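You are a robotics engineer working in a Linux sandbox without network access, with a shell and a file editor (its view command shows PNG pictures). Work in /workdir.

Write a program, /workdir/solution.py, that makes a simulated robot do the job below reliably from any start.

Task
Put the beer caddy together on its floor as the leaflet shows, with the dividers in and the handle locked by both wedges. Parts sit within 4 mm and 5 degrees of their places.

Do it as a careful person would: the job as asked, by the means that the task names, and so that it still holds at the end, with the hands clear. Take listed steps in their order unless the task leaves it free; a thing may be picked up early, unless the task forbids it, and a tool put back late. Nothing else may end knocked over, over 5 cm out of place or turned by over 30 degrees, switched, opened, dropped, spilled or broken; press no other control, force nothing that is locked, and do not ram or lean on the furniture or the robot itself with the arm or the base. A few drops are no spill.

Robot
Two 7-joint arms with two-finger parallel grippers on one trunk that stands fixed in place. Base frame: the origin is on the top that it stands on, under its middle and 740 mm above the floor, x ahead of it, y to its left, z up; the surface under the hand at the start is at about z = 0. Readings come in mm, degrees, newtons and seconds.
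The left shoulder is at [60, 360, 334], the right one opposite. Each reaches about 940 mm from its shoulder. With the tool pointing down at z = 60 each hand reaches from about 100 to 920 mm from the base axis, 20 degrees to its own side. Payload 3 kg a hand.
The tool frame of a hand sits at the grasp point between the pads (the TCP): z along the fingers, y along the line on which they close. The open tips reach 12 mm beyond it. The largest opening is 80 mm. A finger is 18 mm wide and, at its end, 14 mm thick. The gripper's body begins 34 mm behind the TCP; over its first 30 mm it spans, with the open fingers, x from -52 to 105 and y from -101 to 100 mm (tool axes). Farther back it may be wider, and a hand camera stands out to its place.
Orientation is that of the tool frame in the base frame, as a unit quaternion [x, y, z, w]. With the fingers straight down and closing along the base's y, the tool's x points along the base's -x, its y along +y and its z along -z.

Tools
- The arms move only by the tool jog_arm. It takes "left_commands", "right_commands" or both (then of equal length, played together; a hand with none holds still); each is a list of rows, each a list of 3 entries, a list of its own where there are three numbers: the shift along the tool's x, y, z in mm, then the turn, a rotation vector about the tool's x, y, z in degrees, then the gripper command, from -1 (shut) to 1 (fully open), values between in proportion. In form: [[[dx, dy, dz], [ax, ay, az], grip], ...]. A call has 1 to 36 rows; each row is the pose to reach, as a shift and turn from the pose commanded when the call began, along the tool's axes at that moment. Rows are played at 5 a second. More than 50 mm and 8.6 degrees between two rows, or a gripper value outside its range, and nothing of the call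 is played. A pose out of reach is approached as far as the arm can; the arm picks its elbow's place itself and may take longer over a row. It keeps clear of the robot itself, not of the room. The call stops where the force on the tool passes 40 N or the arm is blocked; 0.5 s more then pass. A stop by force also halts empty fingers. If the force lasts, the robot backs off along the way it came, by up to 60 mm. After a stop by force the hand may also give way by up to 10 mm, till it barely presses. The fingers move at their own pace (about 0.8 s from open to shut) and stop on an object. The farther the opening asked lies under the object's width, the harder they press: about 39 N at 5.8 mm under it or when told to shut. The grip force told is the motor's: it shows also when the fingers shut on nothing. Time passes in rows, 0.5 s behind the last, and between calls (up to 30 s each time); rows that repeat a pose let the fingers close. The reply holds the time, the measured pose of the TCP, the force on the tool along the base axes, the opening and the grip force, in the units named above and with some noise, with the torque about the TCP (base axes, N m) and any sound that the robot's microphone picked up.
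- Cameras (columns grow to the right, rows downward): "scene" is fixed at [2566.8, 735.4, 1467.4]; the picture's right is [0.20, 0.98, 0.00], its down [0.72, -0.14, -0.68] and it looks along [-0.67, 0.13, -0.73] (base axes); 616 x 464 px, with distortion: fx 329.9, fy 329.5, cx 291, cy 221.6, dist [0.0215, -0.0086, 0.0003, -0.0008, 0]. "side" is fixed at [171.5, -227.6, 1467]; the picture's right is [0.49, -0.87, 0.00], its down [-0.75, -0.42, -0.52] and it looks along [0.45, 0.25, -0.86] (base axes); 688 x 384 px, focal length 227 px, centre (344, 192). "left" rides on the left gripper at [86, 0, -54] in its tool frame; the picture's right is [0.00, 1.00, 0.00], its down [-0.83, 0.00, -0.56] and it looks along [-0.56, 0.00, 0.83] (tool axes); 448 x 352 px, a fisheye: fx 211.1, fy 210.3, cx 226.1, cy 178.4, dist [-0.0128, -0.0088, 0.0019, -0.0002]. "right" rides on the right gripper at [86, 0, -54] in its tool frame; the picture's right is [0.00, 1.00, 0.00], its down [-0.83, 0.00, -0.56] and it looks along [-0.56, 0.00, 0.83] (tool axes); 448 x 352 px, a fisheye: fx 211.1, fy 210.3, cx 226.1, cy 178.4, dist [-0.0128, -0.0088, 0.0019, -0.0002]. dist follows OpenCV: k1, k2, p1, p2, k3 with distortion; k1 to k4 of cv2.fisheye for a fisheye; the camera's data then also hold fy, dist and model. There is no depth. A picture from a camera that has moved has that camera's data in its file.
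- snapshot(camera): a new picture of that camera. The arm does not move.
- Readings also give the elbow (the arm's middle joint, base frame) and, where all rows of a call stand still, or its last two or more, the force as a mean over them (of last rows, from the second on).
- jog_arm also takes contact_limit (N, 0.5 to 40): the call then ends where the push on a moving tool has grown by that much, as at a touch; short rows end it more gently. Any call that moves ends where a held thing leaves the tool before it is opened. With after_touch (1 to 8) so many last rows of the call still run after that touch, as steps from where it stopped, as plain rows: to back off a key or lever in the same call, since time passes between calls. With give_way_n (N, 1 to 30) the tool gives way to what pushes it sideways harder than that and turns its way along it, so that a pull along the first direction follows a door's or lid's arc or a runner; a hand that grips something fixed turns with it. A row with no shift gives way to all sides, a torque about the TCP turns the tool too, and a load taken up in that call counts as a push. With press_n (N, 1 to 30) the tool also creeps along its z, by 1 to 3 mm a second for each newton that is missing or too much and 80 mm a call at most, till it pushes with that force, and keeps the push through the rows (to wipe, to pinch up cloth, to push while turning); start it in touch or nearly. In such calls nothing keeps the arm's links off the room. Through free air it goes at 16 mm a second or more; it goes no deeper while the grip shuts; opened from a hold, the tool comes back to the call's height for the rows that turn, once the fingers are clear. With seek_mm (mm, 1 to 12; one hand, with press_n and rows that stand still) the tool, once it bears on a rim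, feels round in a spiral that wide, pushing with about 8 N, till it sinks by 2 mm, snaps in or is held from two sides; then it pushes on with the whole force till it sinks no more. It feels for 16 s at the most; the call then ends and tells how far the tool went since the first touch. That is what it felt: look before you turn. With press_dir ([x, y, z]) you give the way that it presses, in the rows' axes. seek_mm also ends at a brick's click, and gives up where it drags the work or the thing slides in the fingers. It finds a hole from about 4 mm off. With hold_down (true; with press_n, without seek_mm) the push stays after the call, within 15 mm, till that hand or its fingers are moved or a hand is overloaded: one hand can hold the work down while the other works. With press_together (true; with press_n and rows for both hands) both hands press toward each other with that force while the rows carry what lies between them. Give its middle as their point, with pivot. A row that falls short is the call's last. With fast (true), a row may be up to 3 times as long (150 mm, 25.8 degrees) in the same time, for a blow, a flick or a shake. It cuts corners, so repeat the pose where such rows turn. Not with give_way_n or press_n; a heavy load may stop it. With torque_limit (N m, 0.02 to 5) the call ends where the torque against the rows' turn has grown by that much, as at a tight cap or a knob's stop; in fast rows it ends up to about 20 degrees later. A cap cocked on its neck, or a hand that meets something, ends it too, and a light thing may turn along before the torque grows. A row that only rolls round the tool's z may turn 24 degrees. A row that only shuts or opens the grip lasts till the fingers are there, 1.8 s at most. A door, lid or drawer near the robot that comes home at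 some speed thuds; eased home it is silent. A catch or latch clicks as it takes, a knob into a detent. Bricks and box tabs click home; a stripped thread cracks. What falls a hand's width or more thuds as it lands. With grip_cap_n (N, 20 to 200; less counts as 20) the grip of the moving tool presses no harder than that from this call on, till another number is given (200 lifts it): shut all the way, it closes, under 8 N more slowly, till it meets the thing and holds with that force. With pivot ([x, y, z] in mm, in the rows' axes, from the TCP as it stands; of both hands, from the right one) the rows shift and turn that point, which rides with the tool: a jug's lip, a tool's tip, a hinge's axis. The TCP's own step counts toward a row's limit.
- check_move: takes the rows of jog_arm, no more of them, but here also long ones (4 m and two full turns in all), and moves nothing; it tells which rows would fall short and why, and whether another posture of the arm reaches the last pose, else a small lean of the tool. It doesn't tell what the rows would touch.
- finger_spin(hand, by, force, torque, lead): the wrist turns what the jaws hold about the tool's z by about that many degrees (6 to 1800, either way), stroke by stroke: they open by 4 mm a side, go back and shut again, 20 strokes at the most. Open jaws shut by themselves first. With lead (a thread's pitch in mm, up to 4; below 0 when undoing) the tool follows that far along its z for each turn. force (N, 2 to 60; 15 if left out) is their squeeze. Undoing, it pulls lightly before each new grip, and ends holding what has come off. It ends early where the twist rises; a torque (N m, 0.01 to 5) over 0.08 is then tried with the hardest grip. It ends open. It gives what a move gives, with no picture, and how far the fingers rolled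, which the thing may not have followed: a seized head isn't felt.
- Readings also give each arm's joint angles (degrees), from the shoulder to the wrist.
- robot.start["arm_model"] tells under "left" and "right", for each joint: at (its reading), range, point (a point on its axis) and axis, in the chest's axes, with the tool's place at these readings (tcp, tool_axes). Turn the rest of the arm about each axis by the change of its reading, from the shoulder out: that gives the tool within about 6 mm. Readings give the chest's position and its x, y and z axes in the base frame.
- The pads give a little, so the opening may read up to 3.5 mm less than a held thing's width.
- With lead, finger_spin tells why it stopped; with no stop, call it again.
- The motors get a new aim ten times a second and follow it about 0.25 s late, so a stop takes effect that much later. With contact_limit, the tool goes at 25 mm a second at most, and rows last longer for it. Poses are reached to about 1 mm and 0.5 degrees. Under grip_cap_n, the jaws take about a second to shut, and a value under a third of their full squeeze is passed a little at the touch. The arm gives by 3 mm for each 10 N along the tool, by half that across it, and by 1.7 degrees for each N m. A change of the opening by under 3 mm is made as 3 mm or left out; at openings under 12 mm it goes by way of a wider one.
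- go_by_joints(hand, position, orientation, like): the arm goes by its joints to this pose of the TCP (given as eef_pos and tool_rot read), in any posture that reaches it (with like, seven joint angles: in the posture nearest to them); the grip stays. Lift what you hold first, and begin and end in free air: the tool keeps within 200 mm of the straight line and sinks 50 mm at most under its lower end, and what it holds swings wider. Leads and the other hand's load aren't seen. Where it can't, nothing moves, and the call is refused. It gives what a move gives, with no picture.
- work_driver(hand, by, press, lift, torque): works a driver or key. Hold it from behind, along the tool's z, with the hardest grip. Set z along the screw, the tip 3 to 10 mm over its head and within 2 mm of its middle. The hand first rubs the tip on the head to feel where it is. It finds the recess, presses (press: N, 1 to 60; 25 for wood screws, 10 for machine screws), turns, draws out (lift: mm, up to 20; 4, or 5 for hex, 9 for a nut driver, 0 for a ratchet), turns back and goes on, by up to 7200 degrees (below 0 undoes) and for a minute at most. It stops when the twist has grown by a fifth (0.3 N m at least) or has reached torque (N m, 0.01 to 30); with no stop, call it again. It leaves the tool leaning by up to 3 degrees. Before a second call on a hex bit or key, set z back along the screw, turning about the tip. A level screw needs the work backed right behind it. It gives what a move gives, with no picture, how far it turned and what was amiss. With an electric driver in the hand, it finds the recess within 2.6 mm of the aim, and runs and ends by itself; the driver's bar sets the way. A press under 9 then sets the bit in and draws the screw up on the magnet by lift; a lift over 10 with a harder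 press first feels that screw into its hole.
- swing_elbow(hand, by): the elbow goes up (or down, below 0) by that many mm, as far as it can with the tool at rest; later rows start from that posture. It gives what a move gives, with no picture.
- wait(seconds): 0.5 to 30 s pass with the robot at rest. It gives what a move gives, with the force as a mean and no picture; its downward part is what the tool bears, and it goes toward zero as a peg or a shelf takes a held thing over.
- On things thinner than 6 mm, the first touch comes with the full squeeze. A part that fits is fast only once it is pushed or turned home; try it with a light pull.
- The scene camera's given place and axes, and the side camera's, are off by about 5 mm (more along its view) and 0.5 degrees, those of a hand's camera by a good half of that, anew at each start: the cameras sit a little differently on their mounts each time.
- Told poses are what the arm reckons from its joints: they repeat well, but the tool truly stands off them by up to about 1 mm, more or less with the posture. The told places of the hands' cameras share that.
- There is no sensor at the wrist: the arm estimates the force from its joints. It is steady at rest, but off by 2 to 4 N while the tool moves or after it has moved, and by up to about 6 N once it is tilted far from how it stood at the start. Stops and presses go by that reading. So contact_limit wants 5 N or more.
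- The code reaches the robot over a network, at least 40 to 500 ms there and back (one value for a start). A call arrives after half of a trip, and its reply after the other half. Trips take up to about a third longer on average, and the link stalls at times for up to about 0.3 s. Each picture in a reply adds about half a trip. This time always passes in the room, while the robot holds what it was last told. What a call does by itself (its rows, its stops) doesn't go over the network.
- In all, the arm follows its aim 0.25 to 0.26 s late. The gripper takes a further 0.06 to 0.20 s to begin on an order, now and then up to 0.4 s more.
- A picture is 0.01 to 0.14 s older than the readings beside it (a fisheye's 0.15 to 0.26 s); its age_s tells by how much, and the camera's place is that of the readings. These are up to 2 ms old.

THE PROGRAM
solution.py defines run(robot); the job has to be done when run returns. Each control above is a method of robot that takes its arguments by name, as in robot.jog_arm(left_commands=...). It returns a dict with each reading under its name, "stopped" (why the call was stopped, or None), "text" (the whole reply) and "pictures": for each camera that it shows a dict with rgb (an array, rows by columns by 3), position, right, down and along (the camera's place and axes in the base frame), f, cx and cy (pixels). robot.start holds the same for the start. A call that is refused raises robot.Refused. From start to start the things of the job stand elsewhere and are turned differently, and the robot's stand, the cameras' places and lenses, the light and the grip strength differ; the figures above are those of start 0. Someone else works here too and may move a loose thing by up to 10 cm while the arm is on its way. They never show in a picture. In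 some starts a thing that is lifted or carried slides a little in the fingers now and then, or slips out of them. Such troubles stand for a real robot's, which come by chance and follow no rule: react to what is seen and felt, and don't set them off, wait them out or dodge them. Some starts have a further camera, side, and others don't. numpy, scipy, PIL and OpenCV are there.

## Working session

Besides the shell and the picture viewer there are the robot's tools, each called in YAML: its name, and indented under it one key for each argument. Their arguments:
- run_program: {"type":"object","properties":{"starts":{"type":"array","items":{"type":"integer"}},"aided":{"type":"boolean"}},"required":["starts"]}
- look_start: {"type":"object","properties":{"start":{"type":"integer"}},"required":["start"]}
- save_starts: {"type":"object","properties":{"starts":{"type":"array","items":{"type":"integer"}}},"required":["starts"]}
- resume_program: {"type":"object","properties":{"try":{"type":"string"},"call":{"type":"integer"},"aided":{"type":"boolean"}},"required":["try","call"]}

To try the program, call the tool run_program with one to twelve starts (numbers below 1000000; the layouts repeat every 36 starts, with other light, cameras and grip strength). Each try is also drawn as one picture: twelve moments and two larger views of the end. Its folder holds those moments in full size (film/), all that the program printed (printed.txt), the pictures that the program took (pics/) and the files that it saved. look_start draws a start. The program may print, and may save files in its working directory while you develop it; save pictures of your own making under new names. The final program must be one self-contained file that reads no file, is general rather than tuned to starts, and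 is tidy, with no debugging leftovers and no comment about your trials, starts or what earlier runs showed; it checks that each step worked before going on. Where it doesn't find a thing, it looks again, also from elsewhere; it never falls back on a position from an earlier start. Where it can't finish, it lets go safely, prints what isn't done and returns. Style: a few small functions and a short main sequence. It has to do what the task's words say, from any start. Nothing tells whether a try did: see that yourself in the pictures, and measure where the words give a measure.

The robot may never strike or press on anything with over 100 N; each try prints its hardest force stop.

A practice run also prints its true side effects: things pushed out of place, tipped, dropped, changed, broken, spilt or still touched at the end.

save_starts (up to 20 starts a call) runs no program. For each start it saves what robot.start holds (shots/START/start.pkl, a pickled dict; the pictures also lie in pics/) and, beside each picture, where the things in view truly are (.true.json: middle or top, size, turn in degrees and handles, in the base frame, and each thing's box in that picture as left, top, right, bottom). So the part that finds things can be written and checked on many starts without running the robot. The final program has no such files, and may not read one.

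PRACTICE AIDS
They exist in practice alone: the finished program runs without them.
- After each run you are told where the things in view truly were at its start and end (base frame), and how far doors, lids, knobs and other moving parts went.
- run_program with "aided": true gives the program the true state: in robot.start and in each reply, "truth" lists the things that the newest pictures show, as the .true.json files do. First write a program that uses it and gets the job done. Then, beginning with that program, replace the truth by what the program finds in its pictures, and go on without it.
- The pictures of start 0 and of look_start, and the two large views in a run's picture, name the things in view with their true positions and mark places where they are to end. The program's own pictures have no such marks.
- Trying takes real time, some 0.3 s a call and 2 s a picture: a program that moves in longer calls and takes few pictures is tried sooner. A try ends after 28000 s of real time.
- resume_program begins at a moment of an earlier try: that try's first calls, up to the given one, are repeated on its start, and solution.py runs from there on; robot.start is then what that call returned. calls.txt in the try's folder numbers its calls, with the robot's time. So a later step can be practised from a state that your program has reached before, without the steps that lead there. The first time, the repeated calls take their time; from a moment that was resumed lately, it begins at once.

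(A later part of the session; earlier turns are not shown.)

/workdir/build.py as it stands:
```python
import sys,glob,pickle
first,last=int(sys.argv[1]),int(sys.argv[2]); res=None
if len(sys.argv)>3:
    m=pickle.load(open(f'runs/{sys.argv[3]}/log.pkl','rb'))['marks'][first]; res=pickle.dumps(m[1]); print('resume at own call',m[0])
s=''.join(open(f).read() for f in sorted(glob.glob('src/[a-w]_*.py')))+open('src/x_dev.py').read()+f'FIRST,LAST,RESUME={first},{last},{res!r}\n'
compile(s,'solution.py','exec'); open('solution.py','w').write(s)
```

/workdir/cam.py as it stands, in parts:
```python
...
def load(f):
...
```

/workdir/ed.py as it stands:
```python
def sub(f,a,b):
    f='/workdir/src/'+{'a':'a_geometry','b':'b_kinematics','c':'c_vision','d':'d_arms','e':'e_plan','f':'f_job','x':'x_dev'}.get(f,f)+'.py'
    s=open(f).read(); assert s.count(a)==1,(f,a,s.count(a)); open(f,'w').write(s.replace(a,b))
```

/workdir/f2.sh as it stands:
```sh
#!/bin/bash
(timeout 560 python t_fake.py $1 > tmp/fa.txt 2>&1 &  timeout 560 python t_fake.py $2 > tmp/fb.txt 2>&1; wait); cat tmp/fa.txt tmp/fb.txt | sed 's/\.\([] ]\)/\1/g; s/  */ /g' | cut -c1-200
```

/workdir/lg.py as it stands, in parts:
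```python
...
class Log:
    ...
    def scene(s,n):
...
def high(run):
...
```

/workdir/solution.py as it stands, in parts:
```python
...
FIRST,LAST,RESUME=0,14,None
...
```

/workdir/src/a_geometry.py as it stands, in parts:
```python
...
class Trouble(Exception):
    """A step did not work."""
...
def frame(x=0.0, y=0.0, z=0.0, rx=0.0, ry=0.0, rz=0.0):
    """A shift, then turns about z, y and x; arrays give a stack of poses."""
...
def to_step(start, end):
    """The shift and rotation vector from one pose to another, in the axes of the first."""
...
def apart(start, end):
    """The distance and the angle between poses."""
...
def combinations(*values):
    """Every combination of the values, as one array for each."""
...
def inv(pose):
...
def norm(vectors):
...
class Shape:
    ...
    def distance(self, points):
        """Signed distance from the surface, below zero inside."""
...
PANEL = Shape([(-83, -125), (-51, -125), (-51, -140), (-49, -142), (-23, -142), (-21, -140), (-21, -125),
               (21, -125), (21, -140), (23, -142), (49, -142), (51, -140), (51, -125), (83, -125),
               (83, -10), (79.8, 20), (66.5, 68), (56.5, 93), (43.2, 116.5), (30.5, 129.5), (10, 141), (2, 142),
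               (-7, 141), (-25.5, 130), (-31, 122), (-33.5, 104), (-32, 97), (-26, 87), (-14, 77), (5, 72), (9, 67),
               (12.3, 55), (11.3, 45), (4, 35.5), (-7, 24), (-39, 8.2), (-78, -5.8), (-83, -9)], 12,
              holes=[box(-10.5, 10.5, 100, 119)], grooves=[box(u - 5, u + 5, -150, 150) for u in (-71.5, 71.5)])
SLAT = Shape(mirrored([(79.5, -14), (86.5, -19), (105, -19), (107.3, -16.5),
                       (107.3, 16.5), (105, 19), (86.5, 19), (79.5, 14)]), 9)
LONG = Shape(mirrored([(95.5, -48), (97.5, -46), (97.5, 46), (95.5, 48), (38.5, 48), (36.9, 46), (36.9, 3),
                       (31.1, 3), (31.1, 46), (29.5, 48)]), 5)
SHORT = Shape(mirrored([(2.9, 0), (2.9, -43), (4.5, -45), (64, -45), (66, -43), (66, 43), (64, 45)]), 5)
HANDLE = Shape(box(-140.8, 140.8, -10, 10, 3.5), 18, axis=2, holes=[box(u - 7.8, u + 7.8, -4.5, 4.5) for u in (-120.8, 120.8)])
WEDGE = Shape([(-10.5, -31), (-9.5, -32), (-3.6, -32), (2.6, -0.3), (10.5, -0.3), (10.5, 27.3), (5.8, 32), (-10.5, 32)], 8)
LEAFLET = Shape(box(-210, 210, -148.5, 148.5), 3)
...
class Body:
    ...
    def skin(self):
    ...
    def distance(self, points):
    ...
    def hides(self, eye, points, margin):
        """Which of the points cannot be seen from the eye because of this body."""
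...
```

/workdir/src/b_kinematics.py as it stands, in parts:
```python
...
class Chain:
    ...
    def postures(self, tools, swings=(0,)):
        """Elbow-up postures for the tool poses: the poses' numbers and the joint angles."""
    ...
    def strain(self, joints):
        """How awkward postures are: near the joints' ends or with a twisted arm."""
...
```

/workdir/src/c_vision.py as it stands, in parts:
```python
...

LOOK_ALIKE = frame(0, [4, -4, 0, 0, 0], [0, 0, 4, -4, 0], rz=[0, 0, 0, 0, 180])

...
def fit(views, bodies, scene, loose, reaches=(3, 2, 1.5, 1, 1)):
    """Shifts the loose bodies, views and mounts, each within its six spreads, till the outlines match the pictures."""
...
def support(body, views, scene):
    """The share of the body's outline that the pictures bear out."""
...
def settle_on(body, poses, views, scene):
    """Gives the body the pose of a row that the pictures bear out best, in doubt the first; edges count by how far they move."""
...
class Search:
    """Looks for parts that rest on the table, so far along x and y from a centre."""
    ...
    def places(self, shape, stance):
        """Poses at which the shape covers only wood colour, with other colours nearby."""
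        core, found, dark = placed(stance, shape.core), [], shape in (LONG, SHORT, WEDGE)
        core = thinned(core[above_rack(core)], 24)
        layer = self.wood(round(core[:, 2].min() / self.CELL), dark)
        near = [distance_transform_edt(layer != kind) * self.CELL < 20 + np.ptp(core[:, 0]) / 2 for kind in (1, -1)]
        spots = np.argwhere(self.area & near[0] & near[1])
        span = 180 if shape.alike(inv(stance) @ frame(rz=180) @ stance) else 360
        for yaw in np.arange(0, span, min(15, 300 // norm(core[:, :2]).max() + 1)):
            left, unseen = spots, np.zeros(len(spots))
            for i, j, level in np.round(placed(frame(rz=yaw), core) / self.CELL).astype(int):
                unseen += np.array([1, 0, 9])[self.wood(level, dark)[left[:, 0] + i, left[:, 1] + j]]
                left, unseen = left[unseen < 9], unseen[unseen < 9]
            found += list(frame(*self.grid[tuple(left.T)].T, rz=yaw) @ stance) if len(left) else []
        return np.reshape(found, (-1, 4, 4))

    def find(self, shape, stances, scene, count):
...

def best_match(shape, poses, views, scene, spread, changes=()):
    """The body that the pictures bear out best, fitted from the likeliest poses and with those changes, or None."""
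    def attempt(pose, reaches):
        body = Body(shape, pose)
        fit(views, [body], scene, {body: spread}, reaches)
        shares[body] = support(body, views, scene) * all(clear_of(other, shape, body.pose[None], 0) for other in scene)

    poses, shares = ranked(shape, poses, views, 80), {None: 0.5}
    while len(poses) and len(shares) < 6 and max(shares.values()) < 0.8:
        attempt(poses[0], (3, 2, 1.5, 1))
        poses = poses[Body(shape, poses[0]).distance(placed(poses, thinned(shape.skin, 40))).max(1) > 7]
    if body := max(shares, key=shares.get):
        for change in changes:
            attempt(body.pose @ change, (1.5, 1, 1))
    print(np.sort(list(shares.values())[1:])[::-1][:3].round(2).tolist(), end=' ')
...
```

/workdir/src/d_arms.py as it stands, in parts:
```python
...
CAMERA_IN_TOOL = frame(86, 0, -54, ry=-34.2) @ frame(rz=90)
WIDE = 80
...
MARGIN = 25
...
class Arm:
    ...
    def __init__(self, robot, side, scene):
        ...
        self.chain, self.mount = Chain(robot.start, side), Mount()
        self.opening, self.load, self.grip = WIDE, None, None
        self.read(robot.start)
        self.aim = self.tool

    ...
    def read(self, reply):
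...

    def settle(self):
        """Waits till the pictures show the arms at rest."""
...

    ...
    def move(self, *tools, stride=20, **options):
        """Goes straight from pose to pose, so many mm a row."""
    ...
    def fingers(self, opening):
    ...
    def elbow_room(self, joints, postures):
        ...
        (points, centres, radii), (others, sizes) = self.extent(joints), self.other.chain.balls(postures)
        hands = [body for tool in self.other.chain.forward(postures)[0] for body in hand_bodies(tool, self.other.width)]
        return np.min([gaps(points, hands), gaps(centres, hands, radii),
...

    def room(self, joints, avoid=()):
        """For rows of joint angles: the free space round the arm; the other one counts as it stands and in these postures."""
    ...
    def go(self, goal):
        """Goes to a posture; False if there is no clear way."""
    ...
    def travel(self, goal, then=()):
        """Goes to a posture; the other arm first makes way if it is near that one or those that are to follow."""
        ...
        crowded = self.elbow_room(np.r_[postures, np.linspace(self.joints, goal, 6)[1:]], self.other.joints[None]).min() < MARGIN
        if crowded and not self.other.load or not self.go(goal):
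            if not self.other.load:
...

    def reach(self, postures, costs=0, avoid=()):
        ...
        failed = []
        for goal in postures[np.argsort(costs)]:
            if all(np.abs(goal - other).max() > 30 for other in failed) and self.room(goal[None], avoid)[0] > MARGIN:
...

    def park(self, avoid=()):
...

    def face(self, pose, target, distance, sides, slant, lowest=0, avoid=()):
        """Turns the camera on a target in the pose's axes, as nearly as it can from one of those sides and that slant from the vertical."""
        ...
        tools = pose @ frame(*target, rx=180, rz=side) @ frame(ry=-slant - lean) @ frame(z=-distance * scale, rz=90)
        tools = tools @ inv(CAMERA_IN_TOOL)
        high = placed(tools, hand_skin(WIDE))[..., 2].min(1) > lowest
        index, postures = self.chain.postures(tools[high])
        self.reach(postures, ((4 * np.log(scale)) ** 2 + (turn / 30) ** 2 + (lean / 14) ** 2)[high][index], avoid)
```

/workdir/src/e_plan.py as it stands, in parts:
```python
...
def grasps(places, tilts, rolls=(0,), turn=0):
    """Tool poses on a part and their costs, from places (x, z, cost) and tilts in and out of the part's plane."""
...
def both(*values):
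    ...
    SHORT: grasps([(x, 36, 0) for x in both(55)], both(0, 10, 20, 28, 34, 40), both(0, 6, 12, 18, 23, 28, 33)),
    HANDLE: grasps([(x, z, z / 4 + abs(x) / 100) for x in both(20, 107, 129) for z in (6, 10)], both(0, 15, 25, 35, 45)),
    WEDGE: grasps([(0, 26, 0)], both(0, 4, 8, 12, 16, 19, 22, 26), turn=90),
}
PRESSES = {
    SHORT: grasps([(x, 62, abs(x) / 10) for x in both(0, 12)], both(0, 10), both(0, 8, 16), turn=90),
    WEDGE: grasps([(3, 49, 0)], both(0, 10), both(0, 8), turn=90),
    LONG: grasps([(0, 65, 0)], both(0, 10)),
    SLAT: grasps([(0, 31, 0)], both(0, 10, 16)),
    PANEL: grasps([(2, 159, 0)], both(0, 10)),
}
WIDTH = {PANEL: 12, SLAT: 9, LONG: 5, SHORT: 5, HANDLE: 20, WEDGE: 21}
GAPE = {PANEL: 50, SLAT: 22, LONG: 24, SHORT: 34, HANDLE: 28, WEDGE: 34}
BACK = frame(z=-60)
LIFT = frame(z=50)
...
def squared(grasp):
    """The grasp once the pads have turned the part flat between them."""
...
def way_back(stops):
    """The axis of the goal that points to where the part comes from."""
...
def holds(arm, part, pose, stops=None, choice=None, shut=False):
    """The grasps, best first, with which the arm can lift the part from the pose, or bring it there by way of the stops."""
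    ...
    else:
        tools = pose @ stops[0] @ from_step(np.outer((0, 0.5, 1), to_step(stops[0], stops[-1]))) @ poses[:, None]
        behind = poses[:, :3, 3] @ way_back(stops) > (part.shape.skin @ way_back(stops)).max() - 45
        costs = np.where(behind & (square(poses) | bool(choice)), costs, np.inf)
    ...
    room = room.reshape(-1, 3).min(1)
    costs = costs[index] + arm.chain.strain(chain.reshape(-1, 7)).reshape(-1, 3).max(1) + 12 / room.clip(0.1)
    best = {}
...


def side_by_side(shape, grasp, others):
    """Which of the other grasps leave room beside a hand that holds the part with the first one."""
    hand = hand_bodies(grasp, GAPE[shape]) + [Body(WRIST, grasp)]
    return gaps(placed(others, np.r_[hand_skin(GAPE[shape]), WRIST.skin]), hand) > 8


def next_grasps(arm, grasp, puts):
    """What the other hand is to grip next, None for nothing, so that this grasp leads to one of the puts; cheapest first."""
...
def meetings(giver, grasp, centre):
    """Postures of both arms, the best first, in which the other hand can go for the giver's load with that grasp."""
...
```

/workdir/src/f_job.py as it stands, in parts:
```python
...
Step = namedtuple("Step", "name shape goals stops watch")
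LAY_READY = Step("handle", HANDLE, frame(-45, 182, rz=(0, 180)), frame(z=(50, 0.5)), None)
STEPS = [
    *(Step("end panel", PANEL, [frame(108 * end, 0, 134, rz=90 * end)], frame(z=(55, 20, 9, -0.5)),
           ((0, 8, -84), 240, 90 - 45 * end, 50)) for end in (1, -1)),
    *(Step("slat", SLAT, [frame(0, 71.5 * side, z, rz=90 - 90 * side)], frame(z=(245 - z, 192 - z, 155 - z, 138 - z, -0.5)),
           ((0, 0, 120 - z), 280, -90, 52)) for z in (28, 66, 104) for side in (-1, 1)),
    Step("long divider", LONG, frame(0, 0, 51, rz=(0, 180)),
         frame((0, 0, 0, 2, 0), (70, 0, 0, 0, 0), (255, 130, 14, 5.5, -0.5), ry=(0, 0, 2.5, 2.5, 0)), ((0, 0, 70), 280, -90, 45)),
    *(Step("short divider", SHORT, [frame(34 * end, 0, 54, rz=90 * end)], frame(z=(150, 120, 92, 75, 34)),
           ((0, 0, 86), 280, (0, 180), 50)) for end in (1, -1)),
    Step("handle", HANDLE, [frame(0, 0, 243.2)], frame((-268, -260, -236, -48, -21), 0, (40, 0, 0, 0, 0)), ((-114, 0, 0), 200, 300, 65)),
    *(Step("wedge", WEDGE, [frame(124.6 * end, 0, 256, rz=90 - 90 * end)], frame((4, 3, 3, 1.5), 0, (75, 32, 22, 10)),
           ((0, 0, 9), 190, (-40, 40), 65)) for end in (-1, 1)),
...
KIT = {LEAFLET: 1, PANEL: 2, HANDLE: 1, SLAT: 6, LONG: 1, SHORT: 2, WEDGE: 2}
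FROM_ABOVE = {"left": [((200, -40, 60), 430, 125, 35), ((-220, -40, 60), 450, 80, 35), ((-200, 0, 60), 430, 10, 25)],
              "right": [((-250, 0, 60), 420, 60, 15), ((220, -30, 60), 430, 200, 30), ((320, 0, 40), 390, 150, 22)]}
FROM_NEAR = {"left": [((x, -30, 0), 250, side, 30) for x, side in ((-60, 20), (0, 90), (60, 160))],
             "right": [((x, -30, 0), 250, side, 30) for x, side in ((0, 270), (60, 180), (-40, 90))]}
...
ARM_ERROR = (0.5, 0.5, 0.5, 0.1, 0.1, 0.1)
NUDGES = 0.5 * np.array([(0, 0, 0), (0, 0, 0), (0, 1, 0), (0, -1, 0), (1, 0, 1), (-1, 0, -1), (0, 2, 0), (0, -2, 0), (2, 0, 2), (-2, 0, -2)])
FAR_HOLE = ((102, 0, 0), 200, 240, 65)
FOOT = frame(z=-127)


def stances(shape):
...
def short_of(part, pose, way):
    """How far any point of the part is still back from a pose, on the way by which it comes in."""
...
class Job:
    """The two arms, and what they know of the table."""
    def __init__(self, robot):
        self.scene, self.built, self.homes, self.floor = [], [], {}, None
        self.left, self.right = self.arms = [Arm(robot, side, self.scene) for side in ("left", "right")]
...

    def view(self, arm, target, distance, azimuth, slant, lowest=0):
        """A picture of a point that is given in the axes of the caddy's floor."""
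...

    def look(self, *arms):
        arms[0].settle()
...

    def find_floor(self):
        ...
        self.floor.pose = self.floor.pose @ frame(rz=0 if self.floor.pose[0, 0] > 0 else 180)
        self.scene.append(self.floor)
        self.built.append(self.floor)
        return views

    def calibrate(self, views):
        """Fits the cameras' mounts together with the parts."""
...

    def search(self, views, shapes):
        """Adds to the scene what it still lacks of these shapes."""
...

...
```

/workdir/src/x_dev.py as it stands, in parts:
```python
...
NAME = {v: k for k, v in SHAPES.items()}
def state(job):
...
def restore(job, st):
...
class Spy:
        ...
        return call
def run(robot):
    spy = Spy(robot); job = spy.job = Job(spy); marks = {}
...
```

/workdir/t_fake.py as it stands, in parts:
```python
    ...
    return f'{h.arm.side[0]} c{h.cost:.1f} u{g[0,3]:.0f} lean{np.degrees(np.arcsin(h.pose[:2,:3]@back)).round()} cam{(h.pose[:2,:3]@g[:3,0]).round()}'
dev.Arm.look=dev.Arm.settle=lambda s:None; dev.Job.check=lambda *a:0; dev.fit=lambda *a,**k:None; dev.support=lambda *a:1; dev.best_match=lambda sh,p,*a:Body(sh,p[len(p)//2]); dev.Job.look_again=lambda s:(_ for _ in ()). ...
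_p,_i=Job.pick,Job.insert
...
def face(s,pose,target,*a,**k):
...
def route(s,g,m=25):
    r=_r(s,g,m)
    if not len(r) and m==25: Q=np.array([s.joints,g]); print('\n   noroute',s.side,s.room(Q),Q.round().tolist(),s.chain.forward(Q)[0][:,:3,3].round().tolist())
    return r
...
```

```bash
cd /workdir && python - <<'EOF'
from ed import sub
sub('c','def best_match(shape, poses, views, scene, spread, changes=()):','def best_match(shape, poses, views, scene, spread, changes=(), least=0.5):')
sub('c','{None: 0.5}','{None: least}')
sub('d',"        self.opening, self.load, self.grip = WIDE, None, None\n","        self.opening, self.load, self.grip, self.failures = WIDE, None, None, 0\n")
sub('d','''    def settle(self):''','''    def varied(self, costs):
        """Costs, shuffled the more the more often the step has failed, so that it is tried in another way."""
        return costs + 1.5 * self.failures * np.random.default_rng(self.failures).random(len(costs))

    def settle(self):''')
sub('d',"postures[np.argsort(costs)]","postures[np.argsort(self.varied(costs))]")
sub('d',"""        tools = tools @ inv(CAMERA_IN_TOOL)
""","""        hidden = np.any([body.hides(pose[:3] @ (*target, 1), tools[:, :3, 3], -1) for body in self.scene], 0)
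        tools = tools @ inv(CAMERA_IN_TOOL)
""")
sub('d',"(lean / 14) ** 2)[high]","(lean / 14) ** 2 + 12 * hidden)[high]")
sub('e',"    costs = costs[index] + arm.chain.strain","    costs = arm.varied(costs)[index] + arm.chain.strain")
sub('e',".max() - 45",".max() - 20")
sub('e',"both(20, 107, 129)","both(20, 129)")
s=open('src/e_plan.py').read()
a=s.index('PRESSES = {'); b=s.index('WIDTH = ')
s=s[:a]+'''PRESSES = {
    PANEL: grasps([(2, 155, 0)], both(0, 10)),
    SLAT: grasps([(0, 27, 0)], both(0, 10, 16)),
    LONG: grasps([(0, 61, 0)], both(0, 10)),
    SHORT: grasps([(x, 58, abs(x) / 10) for x in both(0, 12)], both(0, 10), both(0, 8, 16), turn=90),
    WEDGE: grasps([(1, 45, 0)], both(0, 10), both(0, 8), turn=90),
}
MIDDLE = grasps([(x, 6, 0) for x in both(20)], both(0, 15))
'''+s[b:]
open('src/e_plan.py','w').write(s)

s=open('src/f_job.py').read()
s=s.replace("((0, 0, 70), 280, -90, 45))","((0, 0, 70), 280, (-90, 90), 45))")
s=s.replace("frame((-268, -260, -236, -48, -21), 0, (40, 0, 0, 0, 0))","frame((-268, -260, -236, -48, -24, 0), 0, (40, 0, 0, 0, 0, 0))")
s=s.replace("frame(124.6 * end, 0, 256, rz=90 - 90 * end)], frame((4, 3, 3, 1.5), 0, (75, 32, 22, 10))","frame(124.8 * end, 0, 252.4, rz=90 - 90 * end)], frame((4, 3, 3, 1.5), 0, (79, 36, 25, 14))")
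s=s.replace("FOOT = frame","HANDLE_END = ((135, 0, 12), 190, (-55, 55), 55)\nFOOT = frame")
a=s.index('    def search(self'); 
s=s[:a]+'''    def lacking(self, shape):
        return KIT[shape] - sum(body.shape is shape for body in self.scene)

    def search(self, views, shapes):
        """Adds to the scene what it still lacks of these shapes."""
        search = Search(views, self.floor.place + (10, -45, 0), (400, 260))
        for shape in filter(self.lacking, shapes):
            self.scene += search.find(shape, stances(shape), self.scene, self.lacking(shape))

    def tour(self, sights, lowest):
        """Pictures of points that are given in the axes of the caddy's floor, taken from above that height."""
        views = []
        for arm in self.arms:
            for sight in sights[arm.side]:
                with suppress(Trouble):
                    arm.face(self.floor.pose, *sight, lowest)
                    views += self.look(arm)
            arm.park()
        return views

    def survey(self):
        views = self.find_floor()
        self.right.park()
        for sights, lowest, shapes in ((FROM_ABOVE, 330, (LEAFLET, PANEL)), (FROM_NEAR, 130, KIT)):
            views += self.tour(sights, lowest)
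            self.calibrate(views)
            self.search(views, shapes)
        self.calibrate(views)

    def look_again(self):
        """Forgets the loose things that are no longer where they were, and searches for what is lacking."""
        views = self.tour(FROM_ABOVE, 330)
        fit(views, self.built, self.scene, {view: ARM_ERROR for view in views}, (1.5, 1))
        for body in [body for body in self.scene if body not in self.built]:
            if support(body, views, self.scene) < 0.7:
                fit(views, [body], self.scene, {body: (2, 2, 0.3, 0.1, 0.1, 1)}, (2, 1))
                print('again', body.place, round(support(body, views, self.scene), 2))
            if support(body, views, self.scene) < (0.42 if body.shape in DARK else 0.68):
                self.scene.remove(body)
        self.search(views, KIT)
        if any(map(self.lacking, KIT)):
            self.search(views + self.tour(FROM_NEAR, 130), KIT)

    def puts(self, step, part, arms, choice=None):
        """The holds with which the arms can put the part in."""
        return best(hold for arm in arms for goal in self.floor.pose @ step.goals for hold in holds(arm, part, goal, step.stops, choice))

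    def choose(self, step):
        """The best hold for picking up a part for the step."""
        parts = [body for body in self.scene if body.shape is step.shape and body not in self.built]
        if not parts:
            raise Trouble(f"no {step.name} is in sight")
        puts, plans = self.puts(step, parts[0], self.arms), []
        for pick in best(hold for part in parts for arm in self.arms for hold in holds(arm, part, part.pose)):
            if not puts or plans and pick.cost + puts[0].cost > plans[0].cost:
                break
            costs = [cost for cost, _ in next_grasps(pick.arm, squared(pick.grasp), puts)]
            plans = best(plans + [pick._replace(cost=pick.cost + min(costs, default=np.inf))])
        if not plans or plans[0].cost == np.inf:
            raise Trouble(f"no {step.name} can be gripped")
        return plans[0]

    def pick(self, hold):
        arm, part, swing = hold.arm, hold.part, 100 / hold.part.shape.high[0]
        arm.travel(hold.joints[0], hold.joints)
        y, yaw = combinations(range(-9, 10), swing * np.arange(-4, 4.1, 0.8))
        views, others = self.look(arm), set(self.scene) - {part}
        seen = best_match(part.shape, part.pose @ frame(y=y, rz=yaw), views, others, (swing / 3, 1, 0.3, 0.5, 0.1, swing), [FLIP], 0.4)
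        if not seen:
            raise Trouble("the part is no longer where it was seen")
        print('pick', arm.side, part.place, 'moved', to_step(part.pose, seen.pose))
        grasp = FLIP @ hold.grasp if apart(part.pose, seen.pose)[1] > 90 else hold.grasp
        self.source = part.pose = seen.pose
        self.grab(arm, part, grasp)
        arm.move(LIFT @ arm.aim, stride=6)
        arm.grip = inv(squared(grasp))
        return arm

    def grab(self, arm, part, grasp):
        arm.opening = GAPE[part.shape]
        arm.move(part.pose @ grasp @ BACK)
        if arm.move(part.pose @ grasp, contact_limit=10):
            arm.fingers(0)
            print('width', arm.width, 'force', arm.force)
            if 1 < arm.width < WIDTH[part.shape] + 14:
                return arm.hold(part)
        self.let_go(arm, part)
        raise Trouble("the fingers missed the part")

    def let_go(self, arm, part, *way):
        arm.fingers(GAPE[part.shape])
        arm.move(*way or [arm.aim @ BACK])
        arm.fingers(WIDE)

    def watch(self, arm):
        """Pictures from both hands, squared with the caddy; notes how its end panels lean and where its handle lies."""
        views = self.look(arm, arm.other)
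        loose = {view: ARM_ERROR for view in views}
        for body, home in self.homes.items():
            if body.shape is PANEL:
                settle_on(body, home @ FOOT @ frame(rx=both(*np.arange(0, 4.1, 0.4))) @ inv(FOOT), views, self.scene)
                settle_on(body, body.pose @ FOOT @ frame(rx=both(0, 0.14)) @ inv(FOOT), views, self.scene)
            if body.shape is HANDLE:
                loose[body] = (1, 0.3, 0.1, 0.05, 0.05, 0.1)
        fit(views, self.built, self.scene, loose, (3, 2, 1.5, 1))
        return views

    def measure(self, arm):
        """Finds out from both cameras how the load lies in the hand; the pads hold it flat."""
        part, views, grasp = arm.load, self.watch(arm), squared(inv(arm.grip))
        expected = part.pose
        part.pose, play = arm.tool @ inv(grasp), (1, 1, 1, *0.05 + np.abs(grasp[:3, 1]))
        fit(views, [part], self.scene, {part: play}, (4, 3, 2, 1.5, 1))
        share = support(part, views, self.scene)
        if share < 0.7:
            x, z, turn = combinations(*[range(-18 - 6 * arm.failures, 19 + 6 * arm.failures, 3)] * 3)
            others = set(self.scene) - {part}
            slid = best_match(part.shape, arm.tool @ frame(x, 0, z, ry=turn) @ inv(grasp), views, others, play, [FLIP] * (part.shape is WEDGE))
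            if slid and support(slid, views, others) > share + 0.12:
                part.pose = slid.pose
            elif share < 0.36:
                raise Trouble("the part in the hand is not to be made out")
        fit(views, self.built + [part], self.scene, {part: play} | {view: ARM_ERROR for view in views}, (1, 1))
        print('in hand', round(share, 2), to_step(expected, part.pose))
        arm.hold(part)

    def hand_over(self, giver, step):
        taker, part = giver.other, giver.load
        choices = next_grasps(giver, inv(giver.grip), self.puts(step, part, self.arms))
        centre = self.floor.place + (-60, 70, 430)
        for grasp, *postures in ((grasp, *pair) for _, grasp in choices if grasp is not None for pair in meetings(giver, grasp, centre)):
            giver.travel(postures[0])
            taker.travel(postures[1])
            self.measure(giver)
            if not side_by_side(part.shape, inv(giver.grip), grasp[None], 2)[0]:
                return giver
            self.grab(taker, part, grasp)
            self.let_go(giver, part)
            giver.park()
            return taker
        raise Trouble("the part cannot be handed over")

    def carry(self, arm, step):
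        """Brings the load to the start of its way in, with a grip that suits; gives that hold."""
        for _ in range(5):
            puts = self.puts(step, arm.load, [arm], as_held(arm))
            if not puts:
                arm = self.hand_over(arm, step)
                continue
            arm.grip = inv(puts[0].grasp)
            arm.travel(puts[0].joints[0], puts[0].joints)
            arm.other.face(puts[0].pose, *step.watch, avoid=puts[0].joints)
            self.measure(arm)
            if max(apart(puts[0].grasp, inv(arm.grip))) < 5:
                return puts[0]
        raise Trouble("no grip on the part lets it go in")

    def sways(self):
        """How far the end panels lean along the caddy, at the height of the handle."""
        return [(panel.pose - home)[:3] @ (0, 0, 109.5, 1) @ self.floor.pose[:3, 0]
                for panel, home in self.homes.items() if panel.shape is PANEL]

    def seat(self, put):
        """The part's goal; that of a wedge moves with the panel and the handle beside it."""
        if put.part.shape is not WEDGE:
            return put.pose
        panel, handle = (to_step(put.pose, body.pose @ inv(home) @ put.pose) for body, home in self.homes.items()
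                         if body.shape is not WEDGE and body.distance(put.pose[:3, 3]) < 40)
        return put.pose @ frame((panel[0] + handle[0]) / 2, handle[1])

    def advance(self, put, before, stop, way):
        """Takes the load from one stop to the next; where it catches, it is drawn back and aimed a little aside."""
        arm, part = put.arm, put.part
        for nudge in frame(*(NUDGES * (1 - np.abs(way))).T):
            line = self.seat(put) @ nudge
            arm.move(line @ before @ inv(arm.grip), stride=3)
            start = arm.aim
            free = arm.move(line @ stop @ inv(arm.grip), stride=max(2, apart(before, stop)[0] / 10), contact_limit=8)
            pressed = arm.force
            self.measure(arm)
            lag = short_of(part, self.seat(put) @ stop, way)
            print('stop', stop[:3, 3], 'nudge', nudge[:3, 3], free, pressed, 'lag', lag.round(1), 'sway', np.array(self.sways()), 'off', to_step(self.seat(put) @ stop, part.pose))
            if lag < 3.2 and np.abs(self.sways()).max(initial=0) < 14:
                return
            arm.move(start, stride=5)
        raise Trouble("the part does not go in")

    def insert(self, put, step):
        """Takes the load along the step's stops and lets go; if it does not go in, it is taken out again."""
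        arm, part, back = put.arm, put.part, [put.arm.aim]
        try:
            for before, stop in zip(step.stops, step.stops[1:]):
                if part.shape is HANDLE and apart(before, stop)[0] > 100:
                    with suppress(Trouble):
                        arm.other.face(put.pose, *FAR_HOLE, avoid=put.joints)
                self.advance(put, before, stop, way_back(step.stops))
                back.insert(0, arm.aim)
        except Trouble:
            if arm.load:
                arm.move(*back, stride=5)
                raise
        if part.shape is HANDLE:
            arm.move(self.along(max(self.sways(), key=abs, default=0)) @ arm.aim, arm.aim, stride=2, contact_limit=8)
        self.let_go(arm, part, *[] if part.shape is HANDLE else back[-2:])

    def along(self, shift):
        """A shift along the caddy."""
        return frame(*shift * self.floor.pose[:3, 0])

    def check(self, put, way):
        """How far short of its place a part has come to rest."""
        part, views, goal = put.part, self.watch(put.arm), self.seat(put)
        settle_on(part, goal @ frame(*np.outer(way, np.arange(max(short_of(part, goal, way), 0) + 3))), views, self.scene)
        fit(views, [part], self.scene, {part: (1,) * 6}, (1.5, 1, 1))
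        print('placed', to_step(goal, part.pose), round(support(part, views, self.scene), 2), np.array(self.sways()))
        return short_of(part, goal, way) if support(part, views, self.scene) > 0.36 else np.inf

    def press(self, put):
        """Pushes a part down with the tips of the shut fingers; True if they feel it at its place."""
        arm, part, goal = put.arm, put.part, self.seat(put)
        found = holds(arm, part, goal, frame(z=(70, 0)), PRESSES[part.shape], shut=True)
        if not found:
            raise Trouble("there is no room to push the part home")
        arm.fingers(0)
        arm.travel(found[0].joints[0], found[0].joints)
        start, home = arm.aim, goal @ found[0].grasp
        arm.move(frame(z=-10) @ home, stride=3, contact_limit=12)
        depth = home[2, 3] - arm.tool[2, 3]
        print('pressed', arm.force, depth.round(1))
        arm.move(start)
        arm.fingers(WIDE)
        return abs(depth) < 3

    def place(self, step):
        arm = next((arm for arm in self.arms if arm.load), None) or self.pick(self.choose(step))
        put = self.carry(arm, step)
        self.insert(put, step)
        if step.shape is not HANDLE and (self.check(put, way_back(step.stops)) > 3 or step.shape is WEDGE) and not self.press(put):
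            raise Trouble("the part is not at its place")
        if step is not LAY_READY:
            self.homes[put.part], put.part.pose = put.pose, self.seat(put)
            self.built.append(put.part)

    def centre_handle(self):
        """Looks at the handle from its ends, and slides it to the middle in such a way that it draws the end panels upright."""
        handle = next(body for body in self.built if body.shape is HANDLE)
        home = self.homes[handle]
        for _ in range(4):
            for arm, end in zip(self.arms, (home @ FLIP, home)):
                with suppress(Trouble):
                    arm.face(end, *HANDLE_END)
            views = self.watch(self.left)
            settle_on(handle, home @ frame(x=both(*np.arange(0, 24, 0.7))), views, self.scene)
            off = to_step(home, handle.pose)[0]
            print('centre', off.round(1), np.array(self.sways()))
            if abs(off) < 2 and np.abs(self.sways()).max() < 3:
                return
            hold = best(hold for arm in self.arms for hold in holds(arm, handle, handle.pose, choice=MIDDLE))[0]
            hold.arm.travel(hold.joints[0], hold.joints)
            self.grab(hold.arm, handle, hold.grasp)
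            hold.arm.load, middle = None, self.along(-off) @ hold.arm.aim
            hold.arm.move(*(self.along(shift) @ middle for shift in (-SWAY, SWAY, 0)), stride=2, contact_limit=10)
            print('slid', hold.arm.force, apart(middle, hold.arm.aim)[0].round(1))
            hold.arm.move(middle, stride=2)
            self.let_go(hold.arm, handle)
            handle.pose = home
        raise Trouble("the handle does not stay in the middle")

    def retry(self, action, *details):
        """Does the action; after a trouble it clears the empty hands away, looks again and tries anew."""
        for failures in range(5):
            self.left.failures = self.right.failures = failures
            try:
                if failures:
                    self.withdraw()
                    if self.floor and not (self.left.load or self.right.load):
                        self.look_again()
                return action(*details)
            except Trouble as trouble:
                print('TROUBLE', trouble)
                last = trouble
        raise last

    def withdraw(self):
        for arm in sorted(self.arms, key=lambda arm: -arm.tool[2, 3]):
            if not arm.load:
                arm.fingers(max(arm.opening, 25))
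                arm.park()
                arm.fingers(WIDE)

    def set_down(self):
        """Puts a part that is still in a hand back where it came from, or else down where it is."""
        for arm in [arm for arm in self.arms if arm.load]:
            part = arm.load
            with suppress(Trouble):
                for hold in holds(arm, part, self.source, frame(z=(60, 0)), as_held(arm))[:1]:
                    arm.travel(hold.joints[0], hold.joints)
            with suppress(Trouble):
                arm.move(frame(z=-part.skin[:, 2].min()) @ arm.aim, contact_limit=6)
            self.let_go(arm, part)

    def mount(self, step):
        self.retry(self.place, step)
        if step is not LAY_READY and step.shape in (HANDLE, WEDGE):
            self.retry(self.centre_handle)
'''
a=s.index('    def view(self'); b=s.index('    def look(self')
s=s[:a]+s[b:]
s=s.replace("self.scene, self.built, self.homes, self.floor = [], [], {}, None","self.scene, self.built, self.homes, self.floor, self.source = [], [], {}, None, None")
s=s.replace("frame(z=(50, 0.5)), None)","frame(z=(50, 0.5)), ((0, 0, 30), 300, (-90, 90), 55))")
s=s.replace("FOOT = frame(z=-127)","FOOT = frame(z=-127)\nSWAY = 9")
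open('src/f_job.py','w').write(s)
sub('e','''def side_by_side(shape, grasp, others):''','''def as_held(arm):
    """The grasps that equal the one with which the arm holds its load."""
    twins = arm.load.shape.twins
    return twins @ inv(arm.grip), np.zeros(len(twins))


def side_by_side(shape, grasp, others, margin=8):''')
sub('e',"hand) > 8","hand) > margin")
sub('c',"LOOK_ALIKE = ","DARK = (LONG, SHORT, WEDGE)\nFLIP = frame(rz=180)\nLOOK_ALIKE = ")
sub('c',"shape in (LONG, SHORT, WEDGE)","shape in DARK")
EOF
python - <<'EOF'
s=open('/workdir/t_fake.py').read()
s=s.replace("dev.Job.check=lambda *a:0;","dev.Job.check=lambda *a:0; dev.settle_on=lambda b,p,*a:setattr(b,'pose',p[0]); _pr=Job.press; Job.press=lambda s,p:_pr(s,p) or True;").replace("lambda s:(_ for _ in ()).throw(Trouble('again'))","lambda s:None")
s=s.replace("_p,_i=","Job.retry=lambda s,a,*d:a(*d)\n_p,_i=")
s=s.replace("""    if not len(r) and m==25: Q""","""    if not len(r) and m==25: print('noroute',end=' ')
    if 0: Q""")
open('/workdir/t_fake.py','w').write(s)
EOF
./f2.sh 0 26
```

```text
===== 0
-1 handle pick [582 -15] r c4.2 u-20 lean[-0 -0] cam[-1 0] | eye 300 az90 sl55 | put r c0.4 u-20 lean[0 0] cam[1 0] | 3s robot 33
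0 end panel pick [ 850 -300] r c0.7 u8 lean[-10 -0] cam[-1 0] | eye 288 az115 sl50 | put r c0.3 u8 lean[ -0 -10] cam[-0 -1] | 2s robot 62
1 end panel pick [ 270 -300] l c0.5 u8 lean[-0 -0] cam[-1 0] | noroute eye 360 az-35 sl65 | put l c0.2 u8 lean[-0 0] cam[-0 1] | 5s robot 93
2 slat pick [ 338 -110] r c3.9 u0 lean[ 0 16] cam[ 0 -1] | eye 336 az90 sl67 | put r c1.5 u-0 lean[16 -0] cam[-1 0] | 16s robot 135
3 slat pick [ 376 -110] r c4.7 u-96 lean[0 0] cam[ 0 -1] | eye 336 az-90 sl52 | put l c0.7 u-29 lean[0 0] cam[ 1 -0] | 11s robot 188
4 slat pick [ 744 -110] l c4.7 u-96 lean[-0 -0] cam[-0 1] | eye 336 az90 sl67 | put r c0.9 u0 lean[16 0] cam[-1 -0] | 11s robot 239
5 slat pick [ 782 -110] l c5.2 u-96 lean[-0 16] cam[-0 1] | eye 420 az-170 sl67 | put r c1.2 u0 lean[16 0] cam[-1 -0] | 10s robot 295
6 slat pick [ 819 -131] r c6.5 u96 lean[ 0 -25] cam[ 0 -1] | eye 420 az70 sl37 | put l c1.4 u29 lean[8 0] cam[ 1 -0] | 11s robot 351
7 slat pick [ 300 -110] r c5.1 u-96 lean[-0 35] cam[ 0 -1] | noroute noroute 
 room [ 29.85 -35.73] 94 [[ -31 32 76 88 -32 87 -204]
 [ 75 26 -12 123 -11 64 -19]] [[616 -82 415]
 [300 20 84]] other [ 531 -236 260]

 TROUBLE the left arm cannot get there ['<lambda>', 'place', 'pick', 'pick', 'trav', 'travel', 'park', 'reach']
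8s robot 353
8 long divider pick [ 225 -120] l c5.7 u18 lean[-0 -8] cam[-0 1] | eye 336 az-90 sl45 | put l c2.0 u18 lean[8 0] cam[-1 -0] | 9s robot 389
9 short divider pick [ 875 -130] r c5.0 u55 lean[ -5 -28] cam[-0 1] | eye 280 az110 sl50 | put r c0.8 u-55 lean[ -0 -28] cam[0 1] | 5s robot 428
10 short divider pick [ 921 -130] r c13.3 u55 lean[-23 -34] cam[-0 1] | eye 420 az70 sl65 | put r c0.7 u-55 lean[-0 34] cam[ 0 -1] | 5s robot 465
11 handle pick [515 17] l c8.0 u-129 lean[-0 -0] cam[1 0] | eye 240 az-40 sl65 | put l c2.0 u-129 lean[0 0] cam[1 0] | eye 200 az-100 sl65 | eye 190 az125 sl55 | eye 190 az-55 sl55 | 4s robot 513
12 wedge pick [ 390 -285] l c1.0 u0 lean[-0 -8] cam[0 1] | eye 285 az-120 sl65 | put l c0.3 u0 lean[-0 -8] cam[0 1] | eye 190 az125 sl55 | eye 190 az-55 sl55 | 5s robot 558
13 wedge pick [ 730 -285] r c1.6 u0 lean[ -0 -16] cam[0 1] | eye 228 az80 sl80 | put r c0.4 u-0 lean[ -0 -16] cam[-0 1] | eye 190 az125 sl55 | eye 190 az-55 sl55 | 2s robot 611
===== 26
-1 handle pick [580 -73] r c4.2 u20 lean[0 0] cam[ 1 -0] | eye 300 az90 sl55 | put r c0.4 u-20 lean[ 0 -0] cam[ 1 -0] | 3s robot 30
0 end panel pick [ 850 -350] r c0.7 u8 lean[-10 -0] cam[-1 0] | eye 288 az115 sl50 | put r c0.3 u8 lean[ -0 -10] cam[-0 -1] | 1s robot 59
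1 end panel pick [ 270 -350] l c0.5 u8 lean[-0 -0] cam[-1 0] | noroute eye 360 az-35 sl65 | put l c0.2 u8 lean[-0 0] cam[-0 1] | 8s robot 90
2 slat pick [ 338 -160] r c4.0 u0 lean[ 0 16] cam[ 0 -1] | eye 336 az90 sl67 | put r c1.4 u-0 lean[16 -0] cam[-1 0] | 17s robot 133
3 slat pick [ 376 -160] r c4.6 u-96 lean[0 0] cam[ 0 -1] | eye 336 az-90 sl52 | put l c0.6 u-29 lean[0 0] cam[ 1 -0] | 11s robot 187
4 slat pick [ 744 -160] l c4.9 u-96 lean[-0 16] cam[-0 1] | eye 336 az90 sl67 | put r c0.9 u0 lean[16 0] cam[-1 -0] | 12s robot 238
5 slat pick [ 782 -160] r c5.0 u-96 lean[0 8] cam[ 0 -1] | eye 336 az-90 sl52 | put l c0.9 u0 lean[-16 0] cam[ 1 -0] | 9s robot 290
6 slat pick [ 300 -160] l c6.7 u-96 lean[-0 25] cam[-0 1] | eye 280 az90 sl67 | put r c0.9 u0 lean[16 0] cam[-1 -0] | 11s robot 344
7 slat pick [ 820 -160] r c5.1 u96 lean[ 0 -35] cam[ 0 -1] | eye 336 az-90 sl52 | put l c0.4 u-0 lean[ 8 -0] cam[-1 -0] | 6s robot 397
8 long divider pick [ 225 -170] l c6.3 u-18 lean[0 8] cam[ 0 -1] | eye 336 az-90 sl45 | put l c2.5 u18 lean[ 8 -0] cam[-1 0] | 10s robot 438
9 short divider pick [ 875 -180] r c4.7 u55 lean[ -6 -20] cam[-0 1] | eye 280 az110 sl50 | put r c0.8 u-55 lean[ -0 -20] cam[0 1] | 6s robot 478
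10 short divider pick [ 921 -180] r c13.3 u55 lean[-23 -34] cam[-0 1] | eye 420 az70 sl65 | put r c0.8 u-55 lean[-0 34] cam[ 0 -1] | 7s robot 514
11 handle pick [515 -33] l c8.0 u-129 lean[-0 -0] cam[ 1 -0] | 
 room [33.68 7 ] 100 [[ 50 23 1 135 -1 23 -129]
 [ 69 8 11 113 -2 59 -99]] [[ 386 -33 65]
 [ 163 -215 298]] other [ 453 -360 819]

 TROUBLE the right arm cannot get there ['<lambda>', 'place', 'carry', 'trav', 'travel', 'park', 'reach']
3s robot 527
12 wedge pick [ 390 -335] l c1.1 u0 lean[-0 -4] cam[0 1] | eye 285 az-120 sl65 | put l c0.3 u0 lean[-0 -4] cam[0 1] | eye 190 az125 sl55 | eye 190 az-55 sl55 | 2s robot 574
13 wedge pick [ 730 -335] r c2.0 u0 lean[ -0 -16] cam[0 1] | eye 228 az80 sl80 | put r c0.3 u-0 lean[ -0 -16] cam[-0 1] | eye 190 az125 sl55 | eye 190 az-55 sl55 | 2s robot 625
```

```bash
cd /workdir && python - <<'EOF'
from ed import sub
s=open('src/d_arms.py').read()
a=s.index('        if crowded and not self.other.load or'); b=s.index('    def face(')
s=s[:a]+'''        if crowded or not self.go(goal):
            self.other.make_way(postures)
            if not self.go(goal):
                raise Trouble(f"there is no clear way for the {self.side} arm")

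    def reach(self, postures, costs=0, avoid=()):
        """Goes to the best of the postures that leaves room, also for those postures of the other arm; False if there is none."""
        costs = costs + self.chain.strain(postures) + np.abs(postures - self.joints).max(1, initial=0) / 300
        failed = []
        for goal in postures[np.argsort(self.varied(costs))]:
            if all(np.abs(goal - other).max() > 30 for other in failed) and self.room(goal[None], avoid)[0] > MARGIN:
                if self.go(goal):
                    return True
                failed.append(goal)
        return False

    def park(self, avoid=()):
        return self.reach(combinations((0, 20), [-40], [0], (105, 85), [0], [60], (self.joints[6], -45)).T, avoid=avoid)

    def make_way(self, avoid=()):
        """Parks if the hand is empty; the other arm goes first if it shuts this one in."""
        if not self.load and not self.park(avoid):
            self.other.park()
            self.park(avoid)

'''+s[b:]
s=s.replace("        self.reach(postures, ((4","        return self.reach(postures, ((4")
open('src/d_arms.py','w').write(s)
sub('d',"""        hands = [body for tool in self.other.chain""","""        radii = radii - MARGIN * (norm(centres[0] - self.chain.shoulder) < 110)
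        hands = [body for tool in self.other.chain""")
sub('f',"""                with suppress(Trouble):
                    arm.face(self.floor.pose, *sight, lowest)
                    views += self.look(arm)
""","""                if arm.face(self.floor.pose, *sight, lowest):
                    views += self.look(arm)
""")
sub('f',"""                    with suppress(Trouble):
                        arm.other.face(""","""                    arm.other.face(""")
sub('f',"""                with suppress(Trouble):
                    arm.face(end""","""                arm.face(end""")
sub('f',"((0, 0, 120 - z), 280, -90, 52)","((0, 0, 120 - z), 280, (-90, 90), 58)")
sub('f',"""        for arm in sorted(self.arms, key=lambda arm: -arm.tool[2, 3]):
            if not arm.load:
                arm.fingers(max(arm.opening, 25))
                arm.park()
                arm.fingers(WIDE)
""","""        for arm in [arm for arm in self.arms if not arm.load]:
            arm.fingers(max(arm.opening, 25))
            arm.make_way()
            arm.fingers(WIDE)
""")
sub('f',"""        self.scene.append(self.floor)
        self.built.append(self.floor)
""","""        self.scene[:] = self.built[:] = [self.floor]
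""")
EOF
./f2.sh 0 18
```

```text
===== 0
-1 handle pick [582 -15] r c4.2 u-20 lean[-0 -0] cam[-1 0] | eye 300 az90 sl55 | put r c0.4 u-20 lean[0 0] cam[1 0] | 3s robot 33
0 end panel pick [ 850 -300] r c0.7 u8 lean[-10 -0] cam[-1 0] | eye 288 az115 sl50 | put r c0.3 u8 lean[ -0 -10] cam[-0 -1] | 1s robot 62
1 end panel pick [ 270 -300] l c0.5 u8 lean[-0 -0] cam[-1 0] | noroute eye 360 az-35 sl65 | put l c0.2 u8 lean[-0 0] cam[-0 1] | 5s robot 93
2 slat pick [ 338 -110] r c3.9 u0 lean[ 0 16] cam[ 0 -1] | eye 336 az70 sl58 | put r c1.5 u-0 lean[16 -0] cam[-1 0] | 14s robot 135
3 slat pick [ 376 -110] r c4.7 u-96 lean[0 0] cam[ 0 -1] | eye 336 az-90 sl58 | put l c0.7 u-29 lean[0 0] cam[ 1 -0] | 12s robot 189
4 slat pick [ 744 -110] l c4.7 u-96 lean[-0 -0] cam[-0 1] | eye 336 az90 sl58 | put r c0.9 u0 lean[16 0] cam[-1 -0] | 12s robot 241
5 slat pick [ 782 -110] l c5.2 u-96 lean[-0 16] cam[-0 1] | eye 336 az90 sl58 | put r c1.2 u0 lean[16 0] cam[-1 -0] | 9s robot 292
6 slat pick [ 819 -131] r c6.5 u96 lean[ 0 -25] cam[ 0 -1] | eye 336 az-50 sl58 | put l c1.4 u29 lean[8 0] cam[ 1 -0] | 9s robot 342
7 slat pick [ 300 -110] r c5.1 u-96 lean[-0 35] cam[ 0 -1] | eye 336 az-90 sl58 | put l c0.4 u0 lean[8 0] cam[-1 0] | 6s robot 397
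8 long divider pick [ 225 -120] l c5.7 u18 lean[-0 -8] cam[-0 1] | eye 336 az-90 sl45 | put l c2.0 u18 lean[8 0] cam[-1 -0] | 10s robot 431
9 short divider pick [ 875 -130] r c5.0 u55 lean[ -5 -28] cam[-0 1] | eye 280 az110 sl50 | put r c0.8 u-55 lean[ -0 -28] cam[0 1] | 6s robot 471
10 short divider pick [ 921 -130] r c13.3 u55 lean[-23 -34] cam[-0 1] | eye 420 az70 sl65 | put r c0.7 u-55 lean[-0 34] cam[ 0 -1] | 4s robot 508
11 handle pick [515 17] l c8.0 u-129 lean[-0 -0] cam[1 0] | eye 240 az-40 sl65 | put l c2.0 u-129 lean[0 0] cam[1 0] | eye 200 az-100 sl65 | eye 190 az125 sl55 | eye 190 az-55 sl55 | 3s robot 555
12 wedge pick [ 390 -285] l c1.0 u0 lean[-0 -8] cam[0 1] | eye 285 az-120 sl65 | put l c0.3 u0 lean[-0 -8] cam[0 1] | eye 190 az125 sl55 | eye 190 az-55 sl55 | 4s robot 601
13 wedge pick [ 730 -285] r c1.6 u0 lean[ -0 -16] cam[0 1] | eye 228 az80 sl80 | put r c0.4 u-0 lean[ -0 -16] cam[-0 1] | eye 190 az125 sl55 | eye 190 az-55 sl55 | 2s robot 654
===== 18
-1 handle pick [ 553 -117] r c4.2 u20 lean[0 0] cam[ 1 -0] | eye 300 az90 sl55 | put r c0.4 u-20 lean[ 0 -0] cam[ 1 -0] | 3s robot 31
0 end panel pick [ 850 -400] r c0.8 u8 lean[-10 -0] cam[-1 0] | eye 288 az115 sl50 | put r c0.3 u8 lean[ -0 -10] cam[-0 -1] | 1s robot 60
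1 end panel pick [ 270 -400] r c1.7 u8 lean[20 -0] cam[-1 0] | eye 288 az65 sl50 | put r c0.4 u8 lean[ 0 -20] cam[-0 1] | 1s robot 92
2 slat pick [ 338 -210] r c4.2 u0 lean[ 0 16] cam[ 0 -1] | noroute 
 room [43.98 6 ] 94 [[ 4 -26 1 147 24 59 82]
 [ 32 1 0 162 -29 29 -31]] [[ 452 -273 326]
 [ 338 -193 87]] other [453 360 820]

 TROUBLE there is no clear way for the right arm ['<lambda>', 'place', 'pick', 'pick', 'trav', 'travel']
18s robot 97
3 slat pick [ 338 -210] l c3.6 u29 lean[-0 -0] cam[-0 1] | eye 336 az-110 sl58 | put l c0.6 u-29 lean[ 0 -0] cam[ 1 -0] | 11s robot 134
4 slat pick [ 376 -210] l c4.3 u-96 lean[-0 -0] cam[-0 1] | eye 336 az90 sl58 | put r c0.9 u0 lean[16 -0] cam[-1 -0] | 18s robot 192
5 slat pick [ 782 -210] r c4.7 u-96 lean[0 8] cam[ 0 -1] | eye 336 az-110 sl58 | put l c0.9 u0 lean[-16 0] cam[ 1 -0] | 7s robot 245
6 slat pick [ 744 -210] l c5.3 u-96 lean[-0 25] cam[-0 1] | eye 336 az90 sl58 | put r c0.9 u0 lean[16 0] cam[-1 -0] | 11s robot 297
7 slat pick [ 820 -210] r c4.4 u-96 lean[ 0 -8] cam[ 0 -1] | eye 336 az-70 sl58 | put l c0.4 u-0 lean[8 0] cam[-1 0] | 6s robot 352
8 long divider pick [ 225 -220] l c8.9 u-52 lean[ 0 -8] cam[ 0 -1] | eye 336 az-50 sl45 | put l c3.7 u-52 lean[ 8 -0] cam[1 0] | 12s robot 387
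9 short divider pick [ 875 -230] r c4.7 u55 lean[ -5 -28] cam[ 0 -1] | eye 280 az70 sl50 | put r c0.7 u-55 lean[ -0 -28] cam[-0 -1] | 6s robot 426
10 short divider pick [ 921 -230] r c13.3 u55 lean[-23 -34] cam[-0 1] | eye 420 az70 sl65 | put r c0.8 u-55 lean[-0 34] cam[ 0 -1] | 4s robot 466
11 handle
 TROUBLE no handle can be gripped ['<lambda>', 'place', 'choose']
2s robot 468
12 wedge pick [ 390 -385] r c1.8 u0 lean[-0 -8] cam[0 1] | eye 228 az120 sl80 | put r c0.4 u0 lean[-0 -8] cam[0 1] | eye 228 az125 sl70 | eye 190 az-55 sl55 | 3s robot 522
13 wedge
 TROUBLE no wedge can be gripped ['<lambda>', 'place', 'choose']
0s robot 523
```

```bash
cd /workdir && cat > src/g_main.py <<'EOF'


def run(robot):
    job, to_do = Job(robot), list(STEPS)
    try:
        job.retry(job.survey)
        job.mount(LAY_READY)
        while to_do:
            job.mount(to_do[0])
            to_do.pop(0)
    except (Trouble, robot.Refused) as trouble:
        print(f"Stopped because {trouble}. Not done: {', '.join(step.name for step in to_do)}.")
    for action in (job.set_down, job.withdraw):
        with suppress(Trouble, robot.Refused):
            action()
EOF
python - <<'EOF'
s=open('src/x_dev.py').read()
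a=s.index('def run(robot)')
s=s[:a]+'''_run, _init, _mount, _survey = run, Job.__init__, Job.mount, Job.survey
def run(robot):
    spy = Spy(robot); marks = {}
    def init(job, r):
        _init(job, r); spy.job = job
    def mount(job, step):
        k = next((k for k, s in enumerate(STEPS) if s is step), -1)
        if k in SKIP.get(round(robot.start['left_eef_pos'][0]), ()) or k >= LAST or RESUME and k < FIRST: return
        if k < 0: print('\\nFOUND', [(NAME[b.shape], *b.place.round(1).tolist()) for b in job.scene])
        print(f'== step {k} {step.name} call {len(spy.log)} clock {spy.__dict__.get("clock")} cpu {time.process_time():.0f}'); marks[k] = (sum('reply' in e for e in spy.log), state(job))
        _mount(job, step)
    Job.__init__, Job.mount = init, mount
    if RESUME: Job.survey = lambda job: restore(job, pickle.loads(RESUME))
    try: _run(spy)
    except Exception: print('CRASH', traceback.format_exc()[-900:])
    pickle.dump(dict(log=spy.log, marks=marks), open('log.pkl', 'wb'))
    print('cpu', round(time.process_time()), '\\n' + '-' * 2048)
SKIP = {}
'''
open('src/x_dev.py','w').write(s)
EOF
python build.py 0 14; df -h /workdir | tail -1; du -sh runs; free -m
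```

```text
/dev/vda        252G  2.9G   79G   4% /
1.3G	runs
               total        used        free      shared  buff/cache   available
Mem:            3984         319        3381          13         510        3665
Swap:              0           0           0
```

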